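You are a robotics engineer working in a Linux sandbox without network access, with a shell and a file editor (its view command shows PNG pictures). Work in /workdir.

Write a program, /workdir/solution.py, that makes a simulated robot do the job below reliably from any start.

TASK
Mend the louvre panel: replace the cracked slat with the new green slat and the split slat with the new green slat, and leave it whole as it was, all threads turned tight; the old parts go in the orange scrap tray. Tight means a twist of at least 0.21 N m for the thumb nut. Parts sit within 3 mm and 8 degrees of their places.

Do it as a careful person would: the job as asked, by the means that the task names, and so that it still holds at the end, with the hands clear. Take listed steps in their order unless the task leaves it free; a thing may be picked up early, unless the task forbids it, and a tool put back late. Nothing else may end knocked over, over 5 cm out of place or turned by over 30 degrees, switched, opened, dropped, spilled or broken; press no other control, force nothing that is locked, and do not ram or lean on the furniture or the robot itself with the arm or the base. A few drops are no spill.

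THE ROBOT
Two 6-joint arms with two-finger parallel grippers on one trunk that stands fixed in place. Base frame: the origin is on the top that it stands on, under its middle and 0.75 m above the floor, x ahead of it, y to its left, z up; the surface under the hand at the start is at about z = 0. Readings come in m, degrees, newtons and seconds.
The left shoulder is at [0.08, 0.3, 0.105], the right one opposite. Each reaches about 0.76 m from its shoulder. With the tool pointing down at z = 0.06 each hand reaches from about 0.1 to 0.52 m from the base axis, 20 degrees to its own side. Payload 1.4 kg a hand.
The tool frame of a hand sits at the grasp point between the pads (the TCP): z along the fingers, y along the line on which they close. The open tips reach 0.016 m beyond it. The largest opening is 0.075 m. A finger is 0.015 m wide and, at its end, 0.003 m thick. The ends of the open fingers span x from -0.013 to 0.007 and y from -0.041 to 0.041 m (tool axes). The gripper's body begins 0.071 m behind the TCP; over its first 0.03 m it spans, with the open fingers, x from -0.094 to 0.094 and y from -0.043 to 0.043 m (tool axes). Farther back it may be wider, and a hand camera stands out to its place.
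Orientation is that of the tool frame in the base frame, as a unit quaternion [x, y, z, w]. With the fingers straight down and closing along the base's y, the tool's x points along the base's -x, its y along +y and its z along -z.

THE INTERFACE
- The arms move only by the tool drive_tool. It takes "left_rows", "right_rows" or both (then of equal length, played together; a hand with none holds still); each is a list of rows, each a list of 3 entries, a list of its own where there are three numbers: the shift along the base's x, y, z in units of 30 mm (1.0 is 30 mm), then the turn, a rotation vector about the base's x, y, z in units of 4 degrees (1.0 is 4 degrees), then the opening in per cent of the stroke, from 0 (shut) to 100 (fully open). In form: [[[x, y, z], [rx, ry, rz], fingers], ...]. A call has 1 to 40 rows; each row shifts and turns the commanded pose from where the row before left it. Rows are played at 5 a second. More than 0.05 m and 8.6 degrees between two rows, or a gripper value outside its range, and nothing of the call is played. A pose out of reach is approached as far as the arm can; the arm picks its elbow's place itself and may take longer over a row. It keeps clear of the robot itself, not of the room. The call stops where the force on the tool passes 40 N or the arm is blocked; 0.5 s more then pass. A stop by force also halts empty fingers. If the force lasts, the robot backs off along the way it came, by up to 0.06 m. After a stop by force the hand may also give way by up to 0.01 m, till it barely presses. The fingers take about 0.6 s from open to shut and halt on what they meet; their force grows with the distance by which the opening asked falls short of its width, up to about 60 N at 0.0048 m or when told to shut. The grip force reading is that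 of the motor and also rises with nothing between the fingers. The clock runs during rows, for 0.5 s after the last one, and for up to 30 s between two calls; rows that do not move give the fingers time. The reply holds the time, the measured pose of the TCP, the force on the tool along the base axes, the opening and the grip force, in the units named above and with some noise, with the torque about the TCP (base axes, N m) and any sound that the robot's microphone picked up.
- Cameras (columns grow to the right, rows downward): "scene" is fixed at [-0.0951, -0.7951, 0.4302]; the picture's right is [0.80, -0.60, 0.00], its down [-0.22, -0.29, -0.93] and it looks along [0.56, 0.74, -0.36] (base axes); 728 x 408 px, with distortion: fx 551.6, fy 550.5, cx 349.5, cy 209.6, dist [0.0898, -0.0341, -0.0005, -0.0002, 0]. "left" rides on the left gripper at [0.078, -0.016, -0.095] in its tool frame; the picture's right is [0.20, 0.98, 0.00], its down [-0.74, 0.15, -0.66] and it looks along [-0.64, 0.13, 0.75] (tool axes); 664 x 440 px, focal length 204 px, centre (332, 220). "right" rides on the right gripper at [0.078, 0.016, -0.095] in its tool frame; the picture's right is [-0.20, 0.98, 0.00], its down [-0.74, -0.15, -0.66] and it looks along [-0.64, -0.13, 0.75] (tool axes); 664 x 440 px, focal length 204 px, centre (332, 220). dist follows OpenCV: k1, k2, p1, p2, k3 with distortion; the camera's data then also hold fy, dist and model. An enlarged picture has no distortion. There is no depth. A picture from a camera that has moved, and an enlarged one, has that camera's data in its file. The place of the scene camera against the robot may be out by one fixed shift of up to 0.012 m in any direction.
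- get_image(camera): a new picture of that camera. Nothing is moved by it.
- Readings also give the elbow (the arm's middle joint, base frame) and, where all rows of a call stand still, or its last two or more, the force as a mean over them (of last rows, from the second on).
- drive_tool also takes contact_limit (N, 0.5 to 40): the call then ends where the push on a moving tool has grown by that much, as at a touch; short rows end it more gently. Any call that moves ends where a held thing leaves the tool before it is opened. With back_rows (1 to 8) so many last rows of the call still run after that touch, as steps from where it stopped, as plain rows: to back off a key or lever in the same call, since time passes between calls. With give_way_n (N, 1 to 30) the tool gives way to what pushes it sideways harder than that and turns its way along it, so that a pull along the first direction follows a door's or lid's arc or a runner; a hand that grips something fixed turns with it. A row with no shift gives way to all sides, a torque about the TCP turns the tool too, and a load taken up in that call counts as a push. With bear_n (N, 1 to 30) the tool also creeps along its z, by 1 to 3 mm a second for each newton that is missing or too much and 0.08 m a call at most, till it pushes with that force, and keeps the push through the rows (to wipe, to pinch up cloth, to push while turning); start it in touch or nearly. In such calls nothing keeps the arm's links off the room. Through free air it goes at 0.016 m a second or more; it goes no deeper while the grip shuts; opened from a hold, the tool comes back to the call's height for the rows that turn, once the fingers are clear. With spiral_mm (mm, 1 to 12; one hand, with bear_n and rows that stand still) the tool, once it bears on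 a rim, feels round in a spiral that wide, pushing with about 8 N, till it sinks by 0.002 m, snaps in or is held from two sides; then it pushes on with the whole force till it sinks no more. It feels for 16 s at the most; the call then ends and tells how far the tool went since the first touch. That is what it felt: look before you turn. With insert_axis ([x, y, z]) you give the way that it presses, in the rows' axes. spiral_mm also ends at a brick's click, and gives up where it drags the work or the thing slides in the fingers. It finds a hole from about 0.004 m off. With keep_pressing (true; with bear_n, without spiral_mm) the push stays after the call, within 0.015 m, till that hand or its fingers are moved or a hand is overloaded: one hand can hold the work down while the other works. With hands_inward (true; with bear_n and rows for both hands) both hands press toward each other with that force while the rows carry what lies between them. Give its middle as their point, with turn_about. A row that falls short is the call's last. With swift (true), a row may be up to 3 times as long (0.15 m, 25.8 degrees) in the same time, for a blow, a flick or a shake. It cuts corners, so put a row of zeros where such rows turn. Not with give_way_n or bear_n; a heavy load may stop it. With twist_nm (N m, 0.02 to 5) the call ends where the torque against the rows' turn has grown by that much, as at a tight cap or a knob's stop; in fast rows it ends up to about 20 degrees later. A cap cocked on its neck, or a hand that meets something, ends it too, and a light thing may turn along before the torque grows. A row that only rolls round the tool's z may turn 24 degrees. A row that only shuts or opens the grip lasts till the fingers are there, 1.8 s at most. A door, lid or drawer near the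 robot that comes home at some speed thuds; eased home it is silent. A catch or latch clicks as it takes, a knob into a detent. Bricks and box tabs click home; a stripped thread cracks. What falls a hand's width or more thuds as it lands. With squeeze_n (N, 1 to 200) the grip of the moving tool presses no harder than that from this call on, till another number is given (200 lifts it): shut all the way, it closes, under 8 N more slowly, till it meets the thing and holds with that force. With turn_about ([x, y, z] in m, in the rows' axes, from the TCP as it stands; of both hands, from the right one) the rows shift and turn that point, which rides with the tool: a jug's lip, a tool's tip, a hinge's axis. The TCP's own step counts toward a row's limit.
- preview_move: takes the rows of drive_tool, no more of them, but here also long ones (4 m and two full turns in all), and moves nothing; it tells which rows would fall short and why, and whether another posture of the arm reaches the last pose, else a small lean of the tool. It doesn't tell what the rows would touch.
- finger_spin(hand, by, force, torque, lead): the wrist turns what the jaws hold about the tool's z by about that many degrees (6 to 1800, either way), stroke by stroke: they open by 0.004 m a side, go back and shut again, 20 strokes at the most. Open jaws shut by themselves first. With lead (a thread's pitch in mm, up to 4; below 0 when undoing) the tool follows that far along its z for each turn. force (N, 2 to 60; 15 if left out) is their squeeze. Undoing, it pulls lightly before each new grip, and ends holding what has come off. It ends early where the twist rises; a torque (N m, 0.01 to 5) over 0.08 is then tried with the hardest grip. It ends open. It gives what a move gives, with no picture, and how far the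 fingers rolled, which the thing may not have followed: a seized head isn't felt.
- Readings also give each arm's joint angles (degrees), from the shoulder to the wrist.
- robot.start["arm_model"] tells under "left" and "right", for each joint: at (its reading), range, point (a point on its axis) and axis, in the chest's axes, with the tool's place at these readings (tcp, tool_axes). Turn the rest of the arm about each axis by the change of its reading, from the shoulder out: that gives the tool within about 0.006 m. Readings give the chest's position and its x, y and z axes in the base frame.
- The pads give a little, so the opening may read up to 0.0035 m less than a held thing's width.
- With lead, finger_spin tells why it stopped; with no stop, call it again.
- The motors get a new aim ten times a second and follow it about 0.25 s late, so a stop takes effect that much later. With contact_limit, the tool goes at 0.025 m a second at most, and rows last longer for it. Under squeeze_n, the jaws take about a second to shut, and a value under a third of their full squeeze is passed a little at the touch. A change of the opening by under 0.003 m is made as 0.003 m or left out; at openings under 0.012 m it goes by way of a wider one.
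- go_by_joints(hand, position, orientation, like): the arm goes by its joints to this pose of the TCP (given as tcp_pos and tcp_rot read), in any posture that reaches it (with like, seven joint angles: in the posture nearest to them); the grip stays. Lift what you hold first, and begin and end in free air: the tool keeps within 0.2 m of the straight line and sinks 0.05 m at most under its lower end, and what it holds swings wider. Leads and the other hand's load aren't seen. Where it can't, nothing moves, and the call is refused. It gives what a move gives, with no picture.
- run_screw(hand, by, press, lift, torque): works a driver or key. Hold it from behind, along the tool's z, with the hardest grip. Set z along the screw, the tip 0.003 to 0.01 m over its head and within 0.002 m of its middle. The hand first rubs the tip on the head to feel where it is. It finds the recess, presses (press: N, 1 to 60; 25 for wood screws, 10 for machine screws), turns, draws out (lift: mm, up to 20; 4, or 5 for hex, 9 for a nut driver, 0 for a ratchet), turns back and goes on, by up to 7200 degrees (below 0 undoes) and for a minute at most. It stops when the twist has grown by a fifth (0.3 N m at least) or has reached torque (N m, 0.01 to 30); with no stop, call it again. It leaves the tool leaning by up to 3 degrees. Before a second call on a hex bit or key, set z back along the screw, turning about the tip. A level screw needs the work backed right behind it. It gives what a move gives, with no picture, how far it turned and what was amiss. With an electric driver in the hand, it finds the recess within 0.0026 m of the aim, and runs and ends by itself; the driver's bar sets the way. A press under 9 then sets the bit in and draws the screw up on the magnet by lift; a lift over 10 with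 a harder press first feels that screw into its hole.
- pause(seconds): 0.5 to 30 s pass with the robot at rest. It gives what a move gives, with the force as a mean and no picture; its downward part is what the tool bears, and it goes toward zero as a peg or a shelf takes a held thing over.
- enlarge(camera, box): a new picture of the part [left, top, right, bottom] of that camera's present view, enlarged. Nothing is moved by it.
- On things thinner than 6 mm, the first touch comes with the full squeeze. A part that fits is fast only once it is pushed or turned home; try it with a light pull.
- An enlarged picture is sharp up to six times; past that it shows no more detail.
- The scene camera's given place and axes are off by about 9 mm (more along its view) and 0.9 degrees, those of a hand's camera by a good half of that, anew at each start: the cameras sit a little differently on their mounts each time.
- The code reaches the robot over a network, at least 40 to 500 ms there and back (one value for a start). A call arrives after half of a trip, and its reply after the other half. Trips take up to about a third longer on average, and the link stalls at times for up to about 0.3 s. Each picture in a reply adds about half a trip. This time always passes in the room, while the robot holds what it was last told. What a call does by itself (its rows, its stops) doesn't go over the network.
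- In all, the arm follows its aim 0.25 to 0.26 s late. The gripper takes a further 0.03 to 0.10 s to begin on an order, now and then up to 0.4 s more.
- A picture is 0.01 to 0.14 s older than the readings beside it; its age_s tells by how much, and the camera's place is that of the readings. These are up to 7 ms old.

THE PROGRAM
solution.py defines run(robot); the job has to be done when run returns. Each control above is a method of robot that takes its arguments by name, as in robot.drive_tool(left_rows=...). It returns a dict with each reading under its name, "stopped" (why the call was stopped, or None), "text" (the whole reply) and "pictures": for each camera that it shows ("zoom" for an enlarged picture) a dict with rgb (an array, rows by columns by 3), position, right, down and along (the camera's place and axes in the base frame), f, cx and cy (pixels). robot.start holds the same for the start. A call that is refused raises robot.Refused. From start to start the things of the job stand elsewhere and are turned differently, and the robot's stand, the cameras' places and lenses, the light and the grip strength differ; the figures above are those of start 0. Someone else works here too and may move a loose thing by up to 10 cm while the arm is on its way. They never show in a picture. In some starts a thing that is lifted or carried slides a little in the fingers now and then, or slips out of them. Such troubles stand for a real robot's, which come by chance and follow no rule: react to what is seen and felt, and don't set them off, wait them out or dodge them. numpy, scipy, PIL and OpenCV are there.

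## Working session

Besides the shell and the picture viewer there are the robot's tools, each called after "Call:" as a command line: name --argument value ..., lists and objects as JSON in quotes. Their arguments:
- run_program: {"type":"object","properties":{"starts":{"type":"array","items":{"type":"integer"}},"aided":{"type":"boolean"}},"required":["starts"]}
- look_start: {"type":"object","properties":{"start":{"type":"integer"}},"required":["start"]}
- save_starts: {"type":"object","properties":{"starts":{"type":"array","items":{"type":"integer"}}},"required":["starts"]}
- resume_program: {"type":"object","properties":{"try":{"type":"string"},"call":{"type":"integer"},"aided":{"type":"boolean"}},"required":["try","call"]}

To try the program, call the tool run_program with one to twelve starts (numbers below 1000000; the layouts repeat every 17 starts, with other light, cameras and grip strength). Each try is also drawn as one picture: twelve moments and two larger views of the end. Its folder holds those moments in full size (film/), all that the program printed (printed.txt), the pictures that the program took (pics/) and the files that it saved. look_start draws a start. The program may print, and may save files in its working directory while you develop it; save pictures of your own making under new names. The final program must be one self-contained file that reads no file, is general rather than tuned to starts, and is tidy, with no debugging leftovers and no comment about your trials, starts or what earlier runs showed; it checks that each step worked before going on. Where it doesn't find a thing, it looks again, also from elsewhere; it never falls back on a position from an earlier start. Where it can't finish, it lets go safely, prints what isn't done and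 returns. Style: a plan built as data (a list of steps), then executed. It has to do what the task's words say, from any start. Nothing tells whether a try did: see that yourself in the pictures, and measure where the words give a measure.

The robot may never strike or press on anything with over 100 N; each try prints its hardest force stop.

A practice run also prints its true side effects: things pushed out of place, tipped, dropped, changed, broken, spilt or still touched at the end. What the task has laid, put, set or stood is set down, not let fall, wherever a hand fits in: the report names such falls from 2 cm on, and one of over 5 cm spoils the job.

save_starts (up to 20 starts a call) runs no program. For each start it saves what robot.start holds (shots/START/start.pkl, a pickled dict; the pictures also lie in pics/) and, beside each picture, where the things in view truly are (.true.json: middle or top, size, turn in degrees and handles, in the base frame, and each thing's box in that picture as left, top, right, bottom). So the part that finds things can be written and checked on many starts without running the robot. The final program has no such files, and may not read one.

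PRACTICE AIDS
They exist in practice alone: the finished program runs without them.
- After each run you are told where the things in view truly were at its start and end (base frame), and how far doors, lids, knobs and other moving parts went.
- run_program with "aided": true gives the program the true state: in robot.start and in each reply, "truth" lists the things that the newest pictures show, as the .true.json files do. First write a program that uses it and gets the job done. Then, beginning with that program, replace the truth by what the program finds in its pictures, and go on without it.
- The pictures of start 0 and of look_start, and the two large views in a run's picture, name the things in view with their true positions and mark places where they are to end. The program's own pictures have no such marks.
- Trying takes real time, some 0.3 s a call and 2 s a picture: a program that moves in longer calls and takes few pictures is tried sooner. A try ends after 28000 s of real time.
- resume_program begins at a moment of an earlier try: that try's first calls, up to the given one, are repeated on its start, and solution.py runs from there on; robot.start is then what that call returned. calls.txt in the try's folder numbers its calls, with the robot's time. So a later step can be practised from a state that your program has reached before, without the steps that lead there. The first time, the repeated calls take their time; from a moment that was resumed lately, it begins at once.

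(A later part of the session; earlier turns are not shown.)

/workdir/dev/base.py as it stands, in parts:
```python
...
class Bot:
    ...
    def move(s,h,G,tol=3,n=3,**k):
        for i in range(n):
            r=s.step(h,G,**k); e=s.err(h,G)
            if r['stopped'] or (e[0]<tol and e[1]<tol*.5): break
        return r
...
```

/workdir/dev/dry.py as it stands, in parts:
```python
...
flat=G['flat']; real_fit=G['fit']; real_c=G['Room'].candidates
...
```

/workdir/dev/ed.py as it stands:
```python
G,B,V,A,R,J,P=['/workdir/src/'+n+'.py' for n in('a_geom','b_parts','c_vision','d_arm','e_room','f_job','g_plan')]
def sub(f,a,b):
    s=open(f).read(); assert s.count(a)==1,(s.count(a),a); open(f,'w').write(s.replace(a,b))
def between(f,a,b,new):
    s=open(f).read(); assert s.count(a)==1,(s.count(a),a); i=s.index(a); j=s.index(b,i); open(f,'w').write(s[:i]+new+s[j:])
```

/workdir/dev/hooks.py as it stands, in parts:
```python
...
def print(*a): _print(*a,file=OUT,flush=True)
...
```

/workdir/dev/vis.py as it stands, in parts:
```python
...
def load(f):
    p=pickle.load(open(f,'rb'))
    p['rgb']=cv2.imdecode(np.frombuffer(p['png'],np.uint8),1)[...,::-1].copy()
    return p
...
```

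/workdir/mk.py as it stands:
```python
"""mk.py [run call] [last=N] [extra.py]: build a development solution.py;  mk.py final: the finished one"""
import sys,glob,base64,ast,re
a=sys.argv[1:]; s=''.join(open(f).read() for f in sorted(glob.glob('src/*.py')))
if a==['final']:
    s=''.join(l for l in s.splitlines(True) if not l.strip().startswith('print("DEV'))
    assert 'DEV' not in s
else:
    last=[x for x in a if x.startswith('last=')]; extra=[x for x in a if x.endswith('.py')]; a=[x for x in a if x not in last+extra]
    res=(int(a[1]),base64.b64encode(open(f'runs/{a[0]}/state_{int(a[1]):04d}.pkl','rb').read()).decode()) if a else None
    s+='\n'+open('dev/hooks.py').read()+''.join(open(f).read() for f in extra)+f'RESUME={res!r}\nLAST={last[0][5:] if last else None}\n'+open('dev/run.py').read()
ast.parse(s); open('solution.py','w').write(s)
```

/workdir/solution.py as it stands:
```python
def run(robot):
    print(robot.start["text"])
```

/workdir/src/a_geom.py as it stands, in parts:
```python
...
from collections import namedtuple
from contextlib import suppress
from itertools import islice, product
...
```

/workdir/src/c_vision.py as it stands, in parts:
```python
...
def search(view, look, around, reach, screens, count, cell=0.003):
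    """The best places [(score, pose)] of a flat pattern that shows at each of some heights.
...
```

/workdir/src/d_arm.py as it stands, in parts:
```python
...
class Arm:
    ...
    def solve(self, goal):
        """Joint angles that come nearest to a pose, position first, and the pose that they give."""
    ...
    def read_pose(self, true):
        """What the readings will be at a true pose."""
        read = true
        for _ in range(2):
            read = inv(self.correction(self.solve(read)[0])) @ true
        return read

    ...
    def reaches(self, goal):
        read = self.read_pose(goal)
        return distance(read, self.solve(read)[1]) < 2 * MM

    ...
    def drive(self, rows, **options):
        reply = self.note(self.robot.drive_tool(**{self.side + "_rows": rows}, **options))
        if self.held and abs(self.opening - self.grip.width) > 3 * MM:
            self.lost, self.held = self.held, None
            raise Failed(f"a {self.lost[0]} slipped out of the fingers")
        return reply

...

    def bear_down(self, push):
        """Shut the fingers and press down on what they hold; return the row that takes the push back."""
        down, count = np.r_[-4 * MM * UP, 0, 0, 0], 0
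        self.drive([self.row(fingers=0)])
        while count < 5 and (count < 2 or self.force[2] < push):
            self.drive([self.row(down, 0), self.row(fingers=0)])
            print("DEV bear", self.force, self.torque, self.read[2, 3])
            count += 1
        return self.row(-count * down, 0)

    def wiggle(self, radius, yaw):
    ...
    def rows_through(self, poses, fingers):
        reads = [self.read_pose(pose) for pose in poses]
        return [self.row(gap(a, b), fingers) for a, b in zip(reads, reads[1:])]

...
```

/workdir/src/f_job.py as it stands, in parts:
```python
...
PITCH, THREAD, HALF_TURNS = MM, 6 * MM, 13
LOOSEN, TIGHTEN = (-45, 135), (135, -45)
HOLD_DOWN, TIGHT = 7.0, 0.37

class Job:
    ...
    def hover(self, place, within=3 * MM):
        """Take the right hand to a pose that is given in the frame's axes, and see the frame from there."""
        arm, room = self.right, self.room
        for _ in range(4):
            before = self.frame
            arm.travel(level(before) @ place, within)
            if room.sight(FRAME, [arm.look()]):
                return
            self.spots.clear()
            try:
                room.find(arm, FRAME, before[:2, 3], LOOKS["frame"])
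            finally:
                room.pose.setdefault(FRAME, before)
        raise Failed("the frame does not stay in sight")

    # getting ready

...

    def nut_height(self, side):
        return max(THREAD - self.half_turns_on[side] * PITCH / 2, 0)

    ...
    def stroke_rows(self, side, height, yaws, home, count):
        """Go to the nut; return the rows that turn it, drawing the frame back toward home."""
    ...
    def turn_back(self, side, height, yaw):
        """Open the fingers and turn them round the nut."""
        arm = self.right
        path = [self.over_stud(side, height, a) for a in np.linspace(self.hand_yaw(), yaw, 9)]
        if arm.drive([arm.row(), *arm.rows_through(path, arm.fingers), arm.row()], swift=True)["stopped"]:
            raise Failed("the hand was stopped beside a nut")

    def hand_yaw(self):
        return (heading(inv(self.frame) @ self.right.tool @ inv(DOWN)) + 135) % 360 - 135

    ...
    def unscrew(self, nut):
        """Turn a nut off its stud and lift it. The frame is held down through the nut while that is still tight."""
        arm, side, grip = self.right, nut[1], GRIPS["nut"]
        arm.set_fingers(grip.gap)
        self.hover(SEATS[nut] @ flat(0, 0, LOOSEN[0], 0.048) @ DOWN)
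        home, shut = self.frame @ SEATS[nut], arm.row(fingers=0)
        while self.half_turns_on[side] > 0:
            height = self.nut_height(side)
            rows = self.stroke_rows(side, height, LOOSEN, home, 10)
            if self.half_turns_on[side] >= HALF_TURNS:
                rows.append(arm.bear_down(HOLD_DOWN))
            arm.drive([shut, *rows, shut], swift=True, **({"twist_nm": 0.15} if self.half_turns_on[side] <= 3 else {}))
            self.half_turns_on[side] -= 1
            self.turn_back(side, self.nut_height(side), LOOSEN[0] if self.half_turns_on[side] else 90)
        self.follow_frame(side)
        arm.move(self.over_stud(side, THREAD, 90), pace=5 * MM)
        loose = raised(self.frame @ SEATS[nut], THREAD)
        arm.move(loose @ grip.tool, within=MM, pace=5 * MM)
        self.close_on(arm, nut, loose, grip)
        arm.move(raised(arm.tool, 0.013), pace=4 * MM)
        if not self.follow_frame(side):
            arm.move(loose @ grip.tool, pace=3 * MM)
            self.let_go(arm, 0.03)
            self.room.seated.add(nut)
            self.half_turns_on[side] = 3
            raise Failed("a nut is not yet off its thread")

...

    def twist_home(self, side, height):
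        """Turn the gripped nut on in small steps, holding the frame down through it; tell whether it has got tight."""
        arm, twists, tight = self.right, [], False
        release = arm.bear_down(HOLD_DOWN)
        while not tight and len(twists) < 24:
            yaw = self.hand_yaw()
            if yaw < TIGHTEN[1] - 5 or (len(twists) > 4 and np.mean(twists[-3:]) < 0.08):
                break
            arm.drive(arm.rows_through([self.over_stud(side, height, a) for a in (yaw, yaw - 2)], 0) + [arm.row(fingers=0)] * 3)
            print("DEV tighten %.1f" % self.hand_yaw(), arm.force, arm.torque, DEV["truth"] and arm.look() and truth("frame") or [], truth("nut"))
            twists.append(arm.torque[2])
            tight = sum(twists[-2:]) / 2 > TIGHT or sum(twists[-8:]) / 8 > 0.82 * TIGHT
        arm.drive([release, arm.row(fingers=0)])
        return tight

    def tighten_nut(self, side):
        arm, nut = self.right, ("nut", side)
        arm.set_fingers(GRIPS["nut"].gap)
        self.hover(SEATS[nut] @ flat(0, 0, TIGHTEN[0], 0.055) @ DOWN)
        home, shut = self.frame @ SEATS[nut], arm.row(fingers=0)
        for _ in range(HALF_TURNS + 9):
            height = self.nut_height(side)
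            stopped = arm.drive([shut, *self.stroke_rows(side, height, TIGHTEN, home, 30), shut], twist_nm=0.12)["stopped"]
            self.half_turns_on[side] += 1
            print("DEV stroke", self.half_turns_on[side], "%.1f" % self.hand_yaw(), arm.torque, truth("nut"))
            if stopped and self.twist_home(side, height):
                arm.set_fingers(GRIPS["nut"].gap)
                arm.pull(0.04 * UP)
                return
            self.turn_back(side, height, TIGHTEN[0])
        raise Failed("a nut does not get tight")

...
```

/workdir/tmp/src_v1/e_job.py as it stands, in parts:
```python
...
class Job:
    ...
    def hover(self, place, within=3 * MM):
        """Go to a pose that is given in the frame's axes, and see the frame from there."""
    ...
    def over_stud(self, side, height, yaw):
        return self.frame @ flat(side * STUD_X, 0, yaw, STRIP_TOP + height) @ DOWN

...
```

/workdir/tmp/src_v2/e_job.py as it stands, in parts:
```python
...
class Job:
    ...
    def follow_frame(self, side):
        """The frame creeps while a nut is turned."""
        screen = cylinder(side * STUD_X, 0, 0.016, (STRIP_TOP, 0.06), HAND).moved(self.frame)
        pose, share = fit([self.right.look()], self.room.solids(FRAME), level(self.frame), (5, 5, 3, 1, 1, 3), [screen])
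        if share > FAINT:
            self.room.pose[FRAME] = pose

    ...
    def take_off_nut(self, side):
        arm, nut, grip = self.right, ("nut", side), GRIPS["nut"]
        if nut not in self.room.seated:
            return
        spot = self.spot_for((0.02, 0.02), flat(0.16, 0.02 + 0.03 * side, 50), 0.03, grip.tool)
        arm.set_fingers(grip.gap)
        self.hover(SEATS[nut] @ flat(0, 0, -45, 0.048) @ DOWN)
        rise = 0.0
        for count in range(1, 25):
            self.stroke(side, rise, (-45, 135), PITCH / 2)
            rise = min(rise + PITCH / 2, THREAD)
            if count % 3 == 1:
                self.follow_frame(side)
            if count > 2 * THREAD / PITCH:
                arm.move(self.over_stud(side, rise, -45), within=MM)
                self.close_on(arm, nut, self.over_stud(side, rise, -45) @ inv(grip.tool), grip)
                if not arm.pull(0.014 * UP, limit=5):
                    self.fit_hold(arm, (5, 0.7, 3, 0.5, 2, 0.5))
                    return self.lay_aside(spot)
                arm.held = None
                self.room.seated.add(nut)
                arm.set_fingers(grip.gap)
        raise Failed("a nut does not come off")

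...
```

Call:
resume_program --try "027_start111" --call 164 --aided true

```text
start 111: the program ran to its end; ended at 253 s after 0 calls; force stops 0; side effects: sh nut is still touched; picture: runs/028_start111/film.png
truly, at the start (base frame, m): green louvre frame middle [0.359, -0.177, 0.025], turned -80.0 degrees; green slat middle [0.337, -0.079, 0.021], turned -80.0 degrees; green slat middle [0.318, 0.214, 0.03], turned -85.0 degrees; green slat middle [0.35, -0.158, 0.021], turned -80.0 degrees; green slat middle [0.357, -0.198, 0.021], turned -80.0 degrees; green slat middle [0.323, 0.152, 0.03], turned -85.0 degrees; green slat middle [0.37, -0.277, 0.021], turned -80.0 degrees; cover strip middle [0.264, -0.193, 0.032], turned -80.0 degrees; cover strip middle [0.442, -0.163, 0.032], turned -80.0 degrees; thumb nut middle [0.264, -0.193, 0.044], turned -80.0 degrees; thumb nut middle [0.442, -0.163, 0.044], turned -80.0 degrees; cracked slat middle [0.343, -0.119, 0.021], turned -80.0 degrees; split slat middle [0.363, -0.237, 0.021], turned -80.0 degrees; orange scrap tray top [0.322, 0.362, 0.004], turned -86.0 degrees; orange scrap tray middle [0.322, 0.362, 0.015], turned -86.0 degrees; slat rest middle [0.321, 0.183, 0.012], turned -85.0 degrees
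truly, at the end (base frame, m): green louvre frame middle [0.358, -0.179, 0.025], turned -80.0 degrees; green slat middle [0.335, -0.081, 0.021], turned -80.0 degrees; green slat middle [0.318, 0.214, 0.03], turned -85.0 degrees; green slat middle [0.349, -0.16, 0.021], turned -80.0 degrees; green slat middle [0.356, -0.199, 0.021], turned -80.0 degrees; green slat middle [0.323, 0.152, 0.03], turned -85.0 degrees; green slat middle [0.37, -0.278, 0.021], turned -80.0 degrees; cover strip middle [0.264, -0.195, 0.032], turned -80.0 degrees; cover strip middle [0.441, -0.164, 0.032], turned -80.0 degrees; thumb nut middle [0.194, -0.163, 0.007], turned 91.0 degrees; thumb nut middle [0.441, -0.164, 0.045], turned 96.0 degrees; cracked slat middle [0.342, -0.12, 0.021], turned -80.0 degrees; split slat middle [0.363, -0.239, 0.021], turned -80.0 degrees; orange scrap tray top [0.322, 0.362, 0.004], turned -86.0 degrees; orange scrap tray middle [0.322, 0.362, 0.015], turned -86.0 degrees; mosquito heater switch middle [0.56, -0.01, 0.025], turned to -7.0 degrees (shut -7.0, open 7.0)
truly, parts that move: desk fan speed dial turns from 0 (shut) to 120 (open) degrees: 0 at the start, 0 to 0 on the way, 0 at the end; mosquito heater switch turns from -7 (shut) to 7 (open) degrees: -7 at the start, -7 to -7 on the way, -7 at the end
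clock: 252.9
left_tcp_pos: [0.2483, 0.4166, 0.1599]
left_tcp_rot: [0.011, 1.0, -0.006, -0.001]
left_ft_force: [-0.8, 0.3, -0.5]
left_torque: [0.02, 0.01, -0.01]
left_opening: 0.0749
left_grasp_force: 0.0
left_joint angles: [-26.8, -2.0, 0.0, 98.7, 83.7, 89.5, -28.0]
left_elbow: [0.0699, 0.305, 0.3689]
right_tcp_pos: [0.4435, -0.1594, 0.0591]
right_tcp_rot: [0.95, -0.31, 0.02, 0.017]
right_ft_force: [0.0, 0.3, 8.3]
right_torque: [0.11, 0.18, -0.05]
right_opening: 0.0262
right_grasp_force: 51.6
right_joint angles: [26.9, 26.1, 0.0, 87.9, 65.7, 93.0, -117.0]
right_elbow: [0.182, -0.2381, 0.3421]
right hand out of reach, approached as far as the arm can: row 11 (row 11: joint 6 at its end (1 is at the shoulder); short by 0.001 m and 3.0 degrees)
right joints allow a turn about the tool's z of: [240.0, 0.0]
chest position: [0.0002, -0.0, 0.105]
chest axes: [[1.0, 0.0, 0.0001], [0.0, 1.0, 0.0], [-0.0001, 0.0, 1.0]]
```

```bash
cd /workdir && ls runs | grep -E "^02[34]" | tr '\n' ' '; python3 - <<'E'
import glob,re,collections
c=collections.Counter()
for f in sorted(glob.glob('runs/02[34]_*/out.txt')):
    if 'start72' in f and '024' in f: continue
    step=ctx=''
    for l in open(f):
        if l.startswith('=== step'): step=l.split(':')[0][9:]; ctx=''
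        if l.startswith('> '): ctx=l.split()[1]
        if l.startswith('   #') and 'stops so far' not in l:
            m=re.sub(r'[-\d.]+','N',l.strip()); j=re.search(r'joint \d',l)
            m=m.replace('#N drive_tool ','').replace('hand out of reach, approached as far as the arm can','OOR')[:90]
            c[(step[:30],ctx,m,j and j.group())]+=1
for k,v in sorted(c.items(),key=lambda kv:-kv[1])[:45]: print(v,k)
E
```

```text
023_start20 023_start33 023_start34 023_start37 023_start41 023_start47 023_start50 023_start52 023_start56 023_start59 023_start62 023_start7 024_start40 024_start50 024_start62 024_start63 024_start64 024_start66 024_start69 024_start70 024_start72 024_start74 024_start77 024_start78 31 ('7 take off the far strip', 'lay_down', "right OOR: row N (row N: the arm would meet the robot's body; short by N m and N degrees)", None)
26 ('16 tighten the far nut', '', 'stopped in row N (right hand): the torque grew by the amount asked; the commanded pose is ', None)
25 ('18 tighten the near nut', '', 'stopped in row N (right hand): the torque grew by the amount asked; the commanded pose is ', None)
18 ('4 take off the near nut', '', 'right OOR: row N (row N: joint N at its end (N is at the shoulder); short by N m and N deg', 'joint 4')
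12 ('11 put in the second new slat', 'look_for', 'left OOR: row N (row N: joint N at its end (N is at the shoulder); short by N m and N degr', 'joint 4')
8 ('4 take off the near nut', '', 'left OOR: row N (row N: joint N at its end (N is at the shoulder); short by N m and N degr', 'joint 4')
3 ('4 take off the near nut', 'choose_grip', "right OOR: row N (row N: the arm would meet the robot's body; short by N m and N degrees)", None)
3 ('4 take off the near nut', 'lay_down', 'right OOR: row N (row N: joint N at its end (N is at the shoulder); short by N m and N deg', 'joint 4')
2 ('4 take off the near nut', 'put_away', 'stopped in row N (right hand): the held thing left the tool; the commanded pose is now the', None)
2 ('4 take off the near nut', 'locate', 'right OOR: row N (row N: joint N at its end (N is at the shoulder); short by N m and N deg', 'joint 4')
2 ('8 lay the first damaged slat i', 'lay_down', 'stopped in row N (right hand): the held thing left the tool; the commanded pose is now the', None)
1 ('12 check that all slats sit ri', '', 'right OOR: row N (row N: joint N at its end (N is at the shoulder); short by N m and N deg', 'joint 4')
1 ('5 take off the far nut', 'put_away', 'stopped in row N (right hand): the held thing left the tool; the commanded pose is now the', None)
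1 ('10 lay the second damaged slat', 'choose_grip', 'heard: thud | stopped in row N (left hand): the held thing left the tool; the commanded po', None)
1 ('15 put on the far nut', 'choose_grip', 'stopped in row N (right hand): the held thing left the tool; the commanded pose is now the', None)
1 ('8 lay the first damaged slat i', 'lay_down', 'heard: thud', None)
1 ('11 put in the second new slat', 'choose_grip', "right OOR: row N (row N: the arm can't take that pose from this posture; short by N m and ", None)
1 ('5 take off the far nut', 'unscrew', 'right OOR: row N (row N: joint N at its end (N is at the shoulder); short by N m and N deg', 'joint 6')
```

```bash
cd /workdir && python3 - <<'E'
import sys; sys.path.insert(0,'dev')
from ed import *
sub(G,"from contextlib import suppress","from contextlib import contextmanager, nullcontext, suppress")
sub(A,'''    def bear_down(self, push):
        """Shut the fingers and press down on what they hold; return the row that takes the push back."""
''','''    @contextmanager
    def bearing_down(self, push):
        """Shut the fingers and press down on what they hold; afterwards take the push back."""
''')
sub(A,'''        return self.row(-count * down, 0)
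''','''        try:
            yield
        finally:
            self.drive([self.row(-count * down, 0), self.row(fingers=0)])
''')
sub(J,"LOOSEN, TIGHTEN = (-45, 135), (135, -45)\n","")
sub(J,'''    def nut_height(self, side):
''','''    def stroke_ends(self, side):
        """The hand's yaws at the clockwise and the anticlockwise end of a half turn, within the range of the wrist."""
        most = next((yaw for yaw in range(135, 105, -3) if self.right.reaches(self.over_stud(side, 0, yaw + 6))), 105)
        return most - 180, most

    def nut_height(self, side):
''')
between(J,'''        self.hover(SEATS[nut] @ flat(0, 0, LOOSEN[0], 0.048) @ DOWN)
''','''        self.follow_frame(side)
        arm.move(self.over_stud(side, THREAD, 90)''','''        self.hover(SEATS[nut] @ flat(0, 0, self.stroke_ends(side)[0], 0.048) @ DOWN)
        yaws, home, shut = self.stroke_ends(side), self.frame @ SEATS[nut], arm.row(fingers=0)
        while self.half_turns_on[side] > 0:
            rows = self.stroke_rows(side, self.nut_height(side), yaws, home, 10)
            with arm.bearing_down(HOLD_DOWN) if self.half_turns_on[side] >= HALF_TURNS else nullcontext():
                arm.drive([shut, *rows, shut], swift=True, **({"twist_nm": 0.15} if self.half_turns_on[side] <= 3 else {}))
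            self.half_turns_on[side] -= 1
            self.turn_back(side, self.nut_height(side), yaws[0] if self.half_turns_on[side] else 90)
''')
between(J,'''        release = arm.bear_down(HOLD_DOWN)
''','''        return tight
''','''        with arm.bearing_down(HOLD_DOWN):
            while not tight and len(twists) < 24:
                yaw = self.hand_yaw()
                if yaw < end - 5 or (len(twists) > 4 and np.mean(twists[-3:]) < 0.08):
                    break
                step = arm.rows_through([self.over_stud(side, height, a) for a in (yaw, yaw - 2)], 0)
                arm.drive(step + [arm.row(fingers=0)] * 3)
                print("DEV tighten %.1f" % self.hand_yaw(), arm.force, arm.torque)
                twists.append(arm.torque[2])
                tight = sum(twists[-2:]) / 2 > TIGHT or sum(twists[-8:]) / 8 > 0.82 * TIGHT
''')
sub(J,"def twist_home(self, side, height):","def twist_home(self, side, height, end):")
sub(J,'''        self.hover(SEATS[nut] @ flat(0, 0, TIGHTEN[0], 0.055) @ DOWN)
        home, shut = self.frame @ SEATS[nut], arm.row(fingers=0)
''','''        self.hover(SEATS[nut] @ flat(0, 0, self.stroke_ends(side)[1], 0.055) @ DOWN)
        yaws, home, shut = self.stroke_ends(side)[::-1], self.frame @ SEATS[nut], arm.row(fingers=0)
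''')
sub(J,"self.stroke_rows(side, height, TIGHTEN, home, 30)","self.stroke_rows(side, height, yaws, home, 30)")
sub(J,"self.twist_home(side, height):","self.twist_home(side, height, yaws[1]):")
sub(J,"self.turn_back(side, height, TIGHTEN[0])","self.turn_back(side, height, yaws[0])")
E
grep -n "LOOSEN\|TIGHTEN\|bear_down" src/*.py dev/*.py; python3 mk.py && timeout 500 python3 dev/dry.py 2>&1 | tail -5; cat dev/dry.py | head -60
```

```text
dry run ended, clock 1020.1000000000618
"""dry run of solution.py against a fake robot (catches plain programming errors only)"""
import os,sys,pickle,numpy as np
from scipy.spatial.transform import Rotation as Ro
os.makedirs('/workdir/tmp/dry',exist_ok=True); os.chdir('/workdir/tmp/dry')
G={'__name__':'sol'}; exec(compile(open('/workdir/solution.py').read(),'/workdir/solution.py','exec'),G)
class Fake:
    class Refused(Exception): pass
    def __init__(s):
        s.start=pickle.load(open('/workdir/shots/0/start.pkl','rb')); s.arms={k:G['Arm'](s,k) for k in('left','right')}; s.t=0; s.n=0
    def reply(s,stopped=None):
        r={'text':'','stopped':stopped,'clock':s.t,'pictures':{}}
        for k,a in s.arms.items():
            r[k+'_tcp_pos']=list(a.read[:3,3]); r[k+'_tcp_rot']=list(Ro.from_matrix(a.read[:3,:3]).as_quat())
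            r[k+'_joint angles']=list(np.degrees(np.insert(a.joints,2,0))); r[k+'_opening']=a.opening; r[k+'_ft_force']=[0,0,0]; r[k+'_torque']=[0,0,.4 if s.tight else 0]; r[k+'_grasp_force']=0
        return r
    tight=False
    def drive_tool(s,left_rows=None,right_rows=None,**o):
        for k,rows in(('left',left_rows),('right',right_rows)):
            if not rows: continue
            a=s.arms[k]; assert 1<=len(rows)<=40,len(rows)
            for p,r,f in rows:
                m=3 if o.get('swift') else 1
                assert np.linalg.norm(p)*.03<=.05*m and (np.linalg.norm(r)*4<=8.6*m) and 0<=f<=100,(p,r,f)
                T=a.read.copy(); T[:3,3]+=np.array(p)*.03; T[:3,:3]=Ro.from_rotvec(np.radians(4)*np.array(r)).as_matrix()@T[:3,:3]
                a.joints,got=a.solve(T); a.read=T if G['distance'](T,got)<.001 else got; s.t+=.2
                if f>0: a.opening=f*.075/100; a.pre=a.opening; s.tight=False
                else: a.opening={1:0,22:.009,16:.005,60:.042,52:.042}.get(round(a.pre*1000),.0275)
        s.t+=.7
        if 'twist_nm' in o: s.tight=True; return s.reply('twist')
        return s.reply()
    def pic(s,k):
        a=s.arms[k]; C=a.read@a.mount; p=dict(s.start['pictures'][k]); p.update(position=C[:3,3],right=C[:3,0],down=C[:3,1],along=C[:3,2]); return p
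    def get_image(s,camera): r=s.reply(); r['pictures']={camera:s.pic(camera)}; return r
    def enlarge(s,camera,box): r=s.reply(); r['pictures']={'zoom':s.pic(camera)}; return r
    def pause(s,seconds): return s.reply()
    def finger_spin(s,**k): s.tight=True; return s.reply('twist')
flat=G['flat']; real_fit=G['fit']; real_c=G['Room'].candidates
def fit(views,solids,guess,*a,**k):
    if np.random.rand()<.1: real_fit(views,solids,guess,*a,**k)
    return guess,.9
G['fit']=fit
def cand(self,view,thing,look,around,reach,count=4):
    real_c(self,view,thing,look,around,reach,count)
    P={('frame',0):flat(.354,-.163,7),('tray',0):flat(.326,.365,-2),('slat','new 0'):flat(.318,.15,-14,.03),('slat','new 1'):flat(.333,.21,-14,.03)}
    return [(.9,P.get(thing,self.pose.get(thing)))]
G['Room'].candidates=cand
def find_tray(self):
    try: real_t(self)
    except G['Failed']: pass
    self.pose['tray',0]=flat(.326,.365,-2)
real_t=G['Room'].find_tray; G['Room'].find_tray=find_tray
real_m=G['Arm'].calibrate_mount
G['Arm'].calibrate_mount=lambda s:(s.look(),True)[1]
G['is_bare0']=G['is_bare']; G['is_bare']=lambda c:G['is_bare0'](c)|True
fd=G['Job'].find_damage
def find_damage(job):
    try: fd(job)
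    except G['Failed']: pass
    job.damaged=[('slat',4),('slat',1)]
G['PLAN'][:]=[(n,find_damage if f is fd else f,*a) for n,f,*a in G['PLAN']]
```

```bash
cd /workdir && python3 mk.py final && python3 - <<'E'
import pickle,glob,numpy as np
G={'__name__':'sol'}; exec(open('solution.py').read(),G)
class R: start=pickle.load(open('shots/0/start.pkl','rb'))
for d in sorted(glob.glob('runs/02[34]_*')):
    st=None
    for f in sorted(glob.glob(d+'/state_*.pkl')):
        s=pickle.load(open(f,'rb'))
        if s['step']==4: st=s; break
    j=G['Job'](R); j.room.__dict__.update(st['room']); j.right.__dict__.update(st['arms']['right'])
    o=[]
    for side in(-1,1):
        e=j.stroke_ends(side); o.append((e,[round(np.degrees(j.right.solve(j.right.read_pose(j.over_stud(side,0,y)))[0][-1])) for y in e]))
    print(d[5:],round(G['heading'](j.frame)),o)
print(np.degrees(j.right.limits))
E
python3 mk.py
```

```text
023_start20 -2 [((-45, 135), [73, -87]), ((-45, 135), [61, -107])]
023_start33 -5 [((-45, 135), [69, -91]), ((-45, 135), [58, -111])]
023_start34 7 [((-45, 135), [62, -98]), ((-48, 132), [58, -111])]
023_start37 -2 [((-45, 135), [73, -86]), ((-45, 135), [61, -107])]
023_start41 -12 [((-45, 135), [82, -78]), ((-45, 135), [65, -103])]
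023_start47 -13 [((-45, 135), [93, -65]), ((-45, 135), [72, -95])]
023_start50 -5 [((-45, 135), [69, -91]), ((-45, 135), [58, -111])]
023_start52 -1 [((-45, 135), [63, -98]), ((-48, 132), [57, -112])]
023_start56 -10 [((-45, 135), [83, -75]), ((-45, 135), [66, -101])]
023_start59 -2 [((-45, 135), [69, -89]), ((-45, 135), [60, -109])]
023_start62 -7 [((-45, 135), [79, -80]), ((-45, 135), [65, -103])]
023_start7 -12 [((-45, 135), [82, -78]), ((-45, 135), [65, -102])]
024_start40 -6 [((-45, 135), [74, -85]), ((-45, 135), [63, -105])]
024_start50 -5 [((-45, 135), [69, -91]), ((-45, 135), [58, -111])]
024_start62 -7 [((-45, 135), [79, -80]), ((-45, 135), [65, -103])]
024_start63 -2 [((-45, 135), [69, -89]), ((-45, 135), [59, -109])]
024_start64 -13 [((-45, 135), [93, -65]), ((-45, 135), [72, -94])]
024_start66 -5 [((-45, 135), [71, -88]), ((-45, 135), [60, -109])]
024_start69 -1 [((-45, 135), [62, -99]), ((-51, 129), [60, -109])]
024_start70 2 [((-45, 135), [65, -94]), ((-48, 132), [59, -109])]
024_start72 -1 [((-45, 135), [72, -86]), ((-45, 135), [61, -107])]
024_start74 -6 [((-45, 135), [74, -85]), ((-45, 135), [63, -106])]
024_start77 10 [((-45, 135), [53, -108]), ((-54, 126), [58, -111])]
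024_start78 -14 [((-45, 135), [94, -64]), ((-45, 135), [71, -95])]
[[-148.  173.]
 [ -88.  118.]
 [   2.  175.]
 [ -88.   88.]
 [   2.  178.]
 [-118.  118.]]
```

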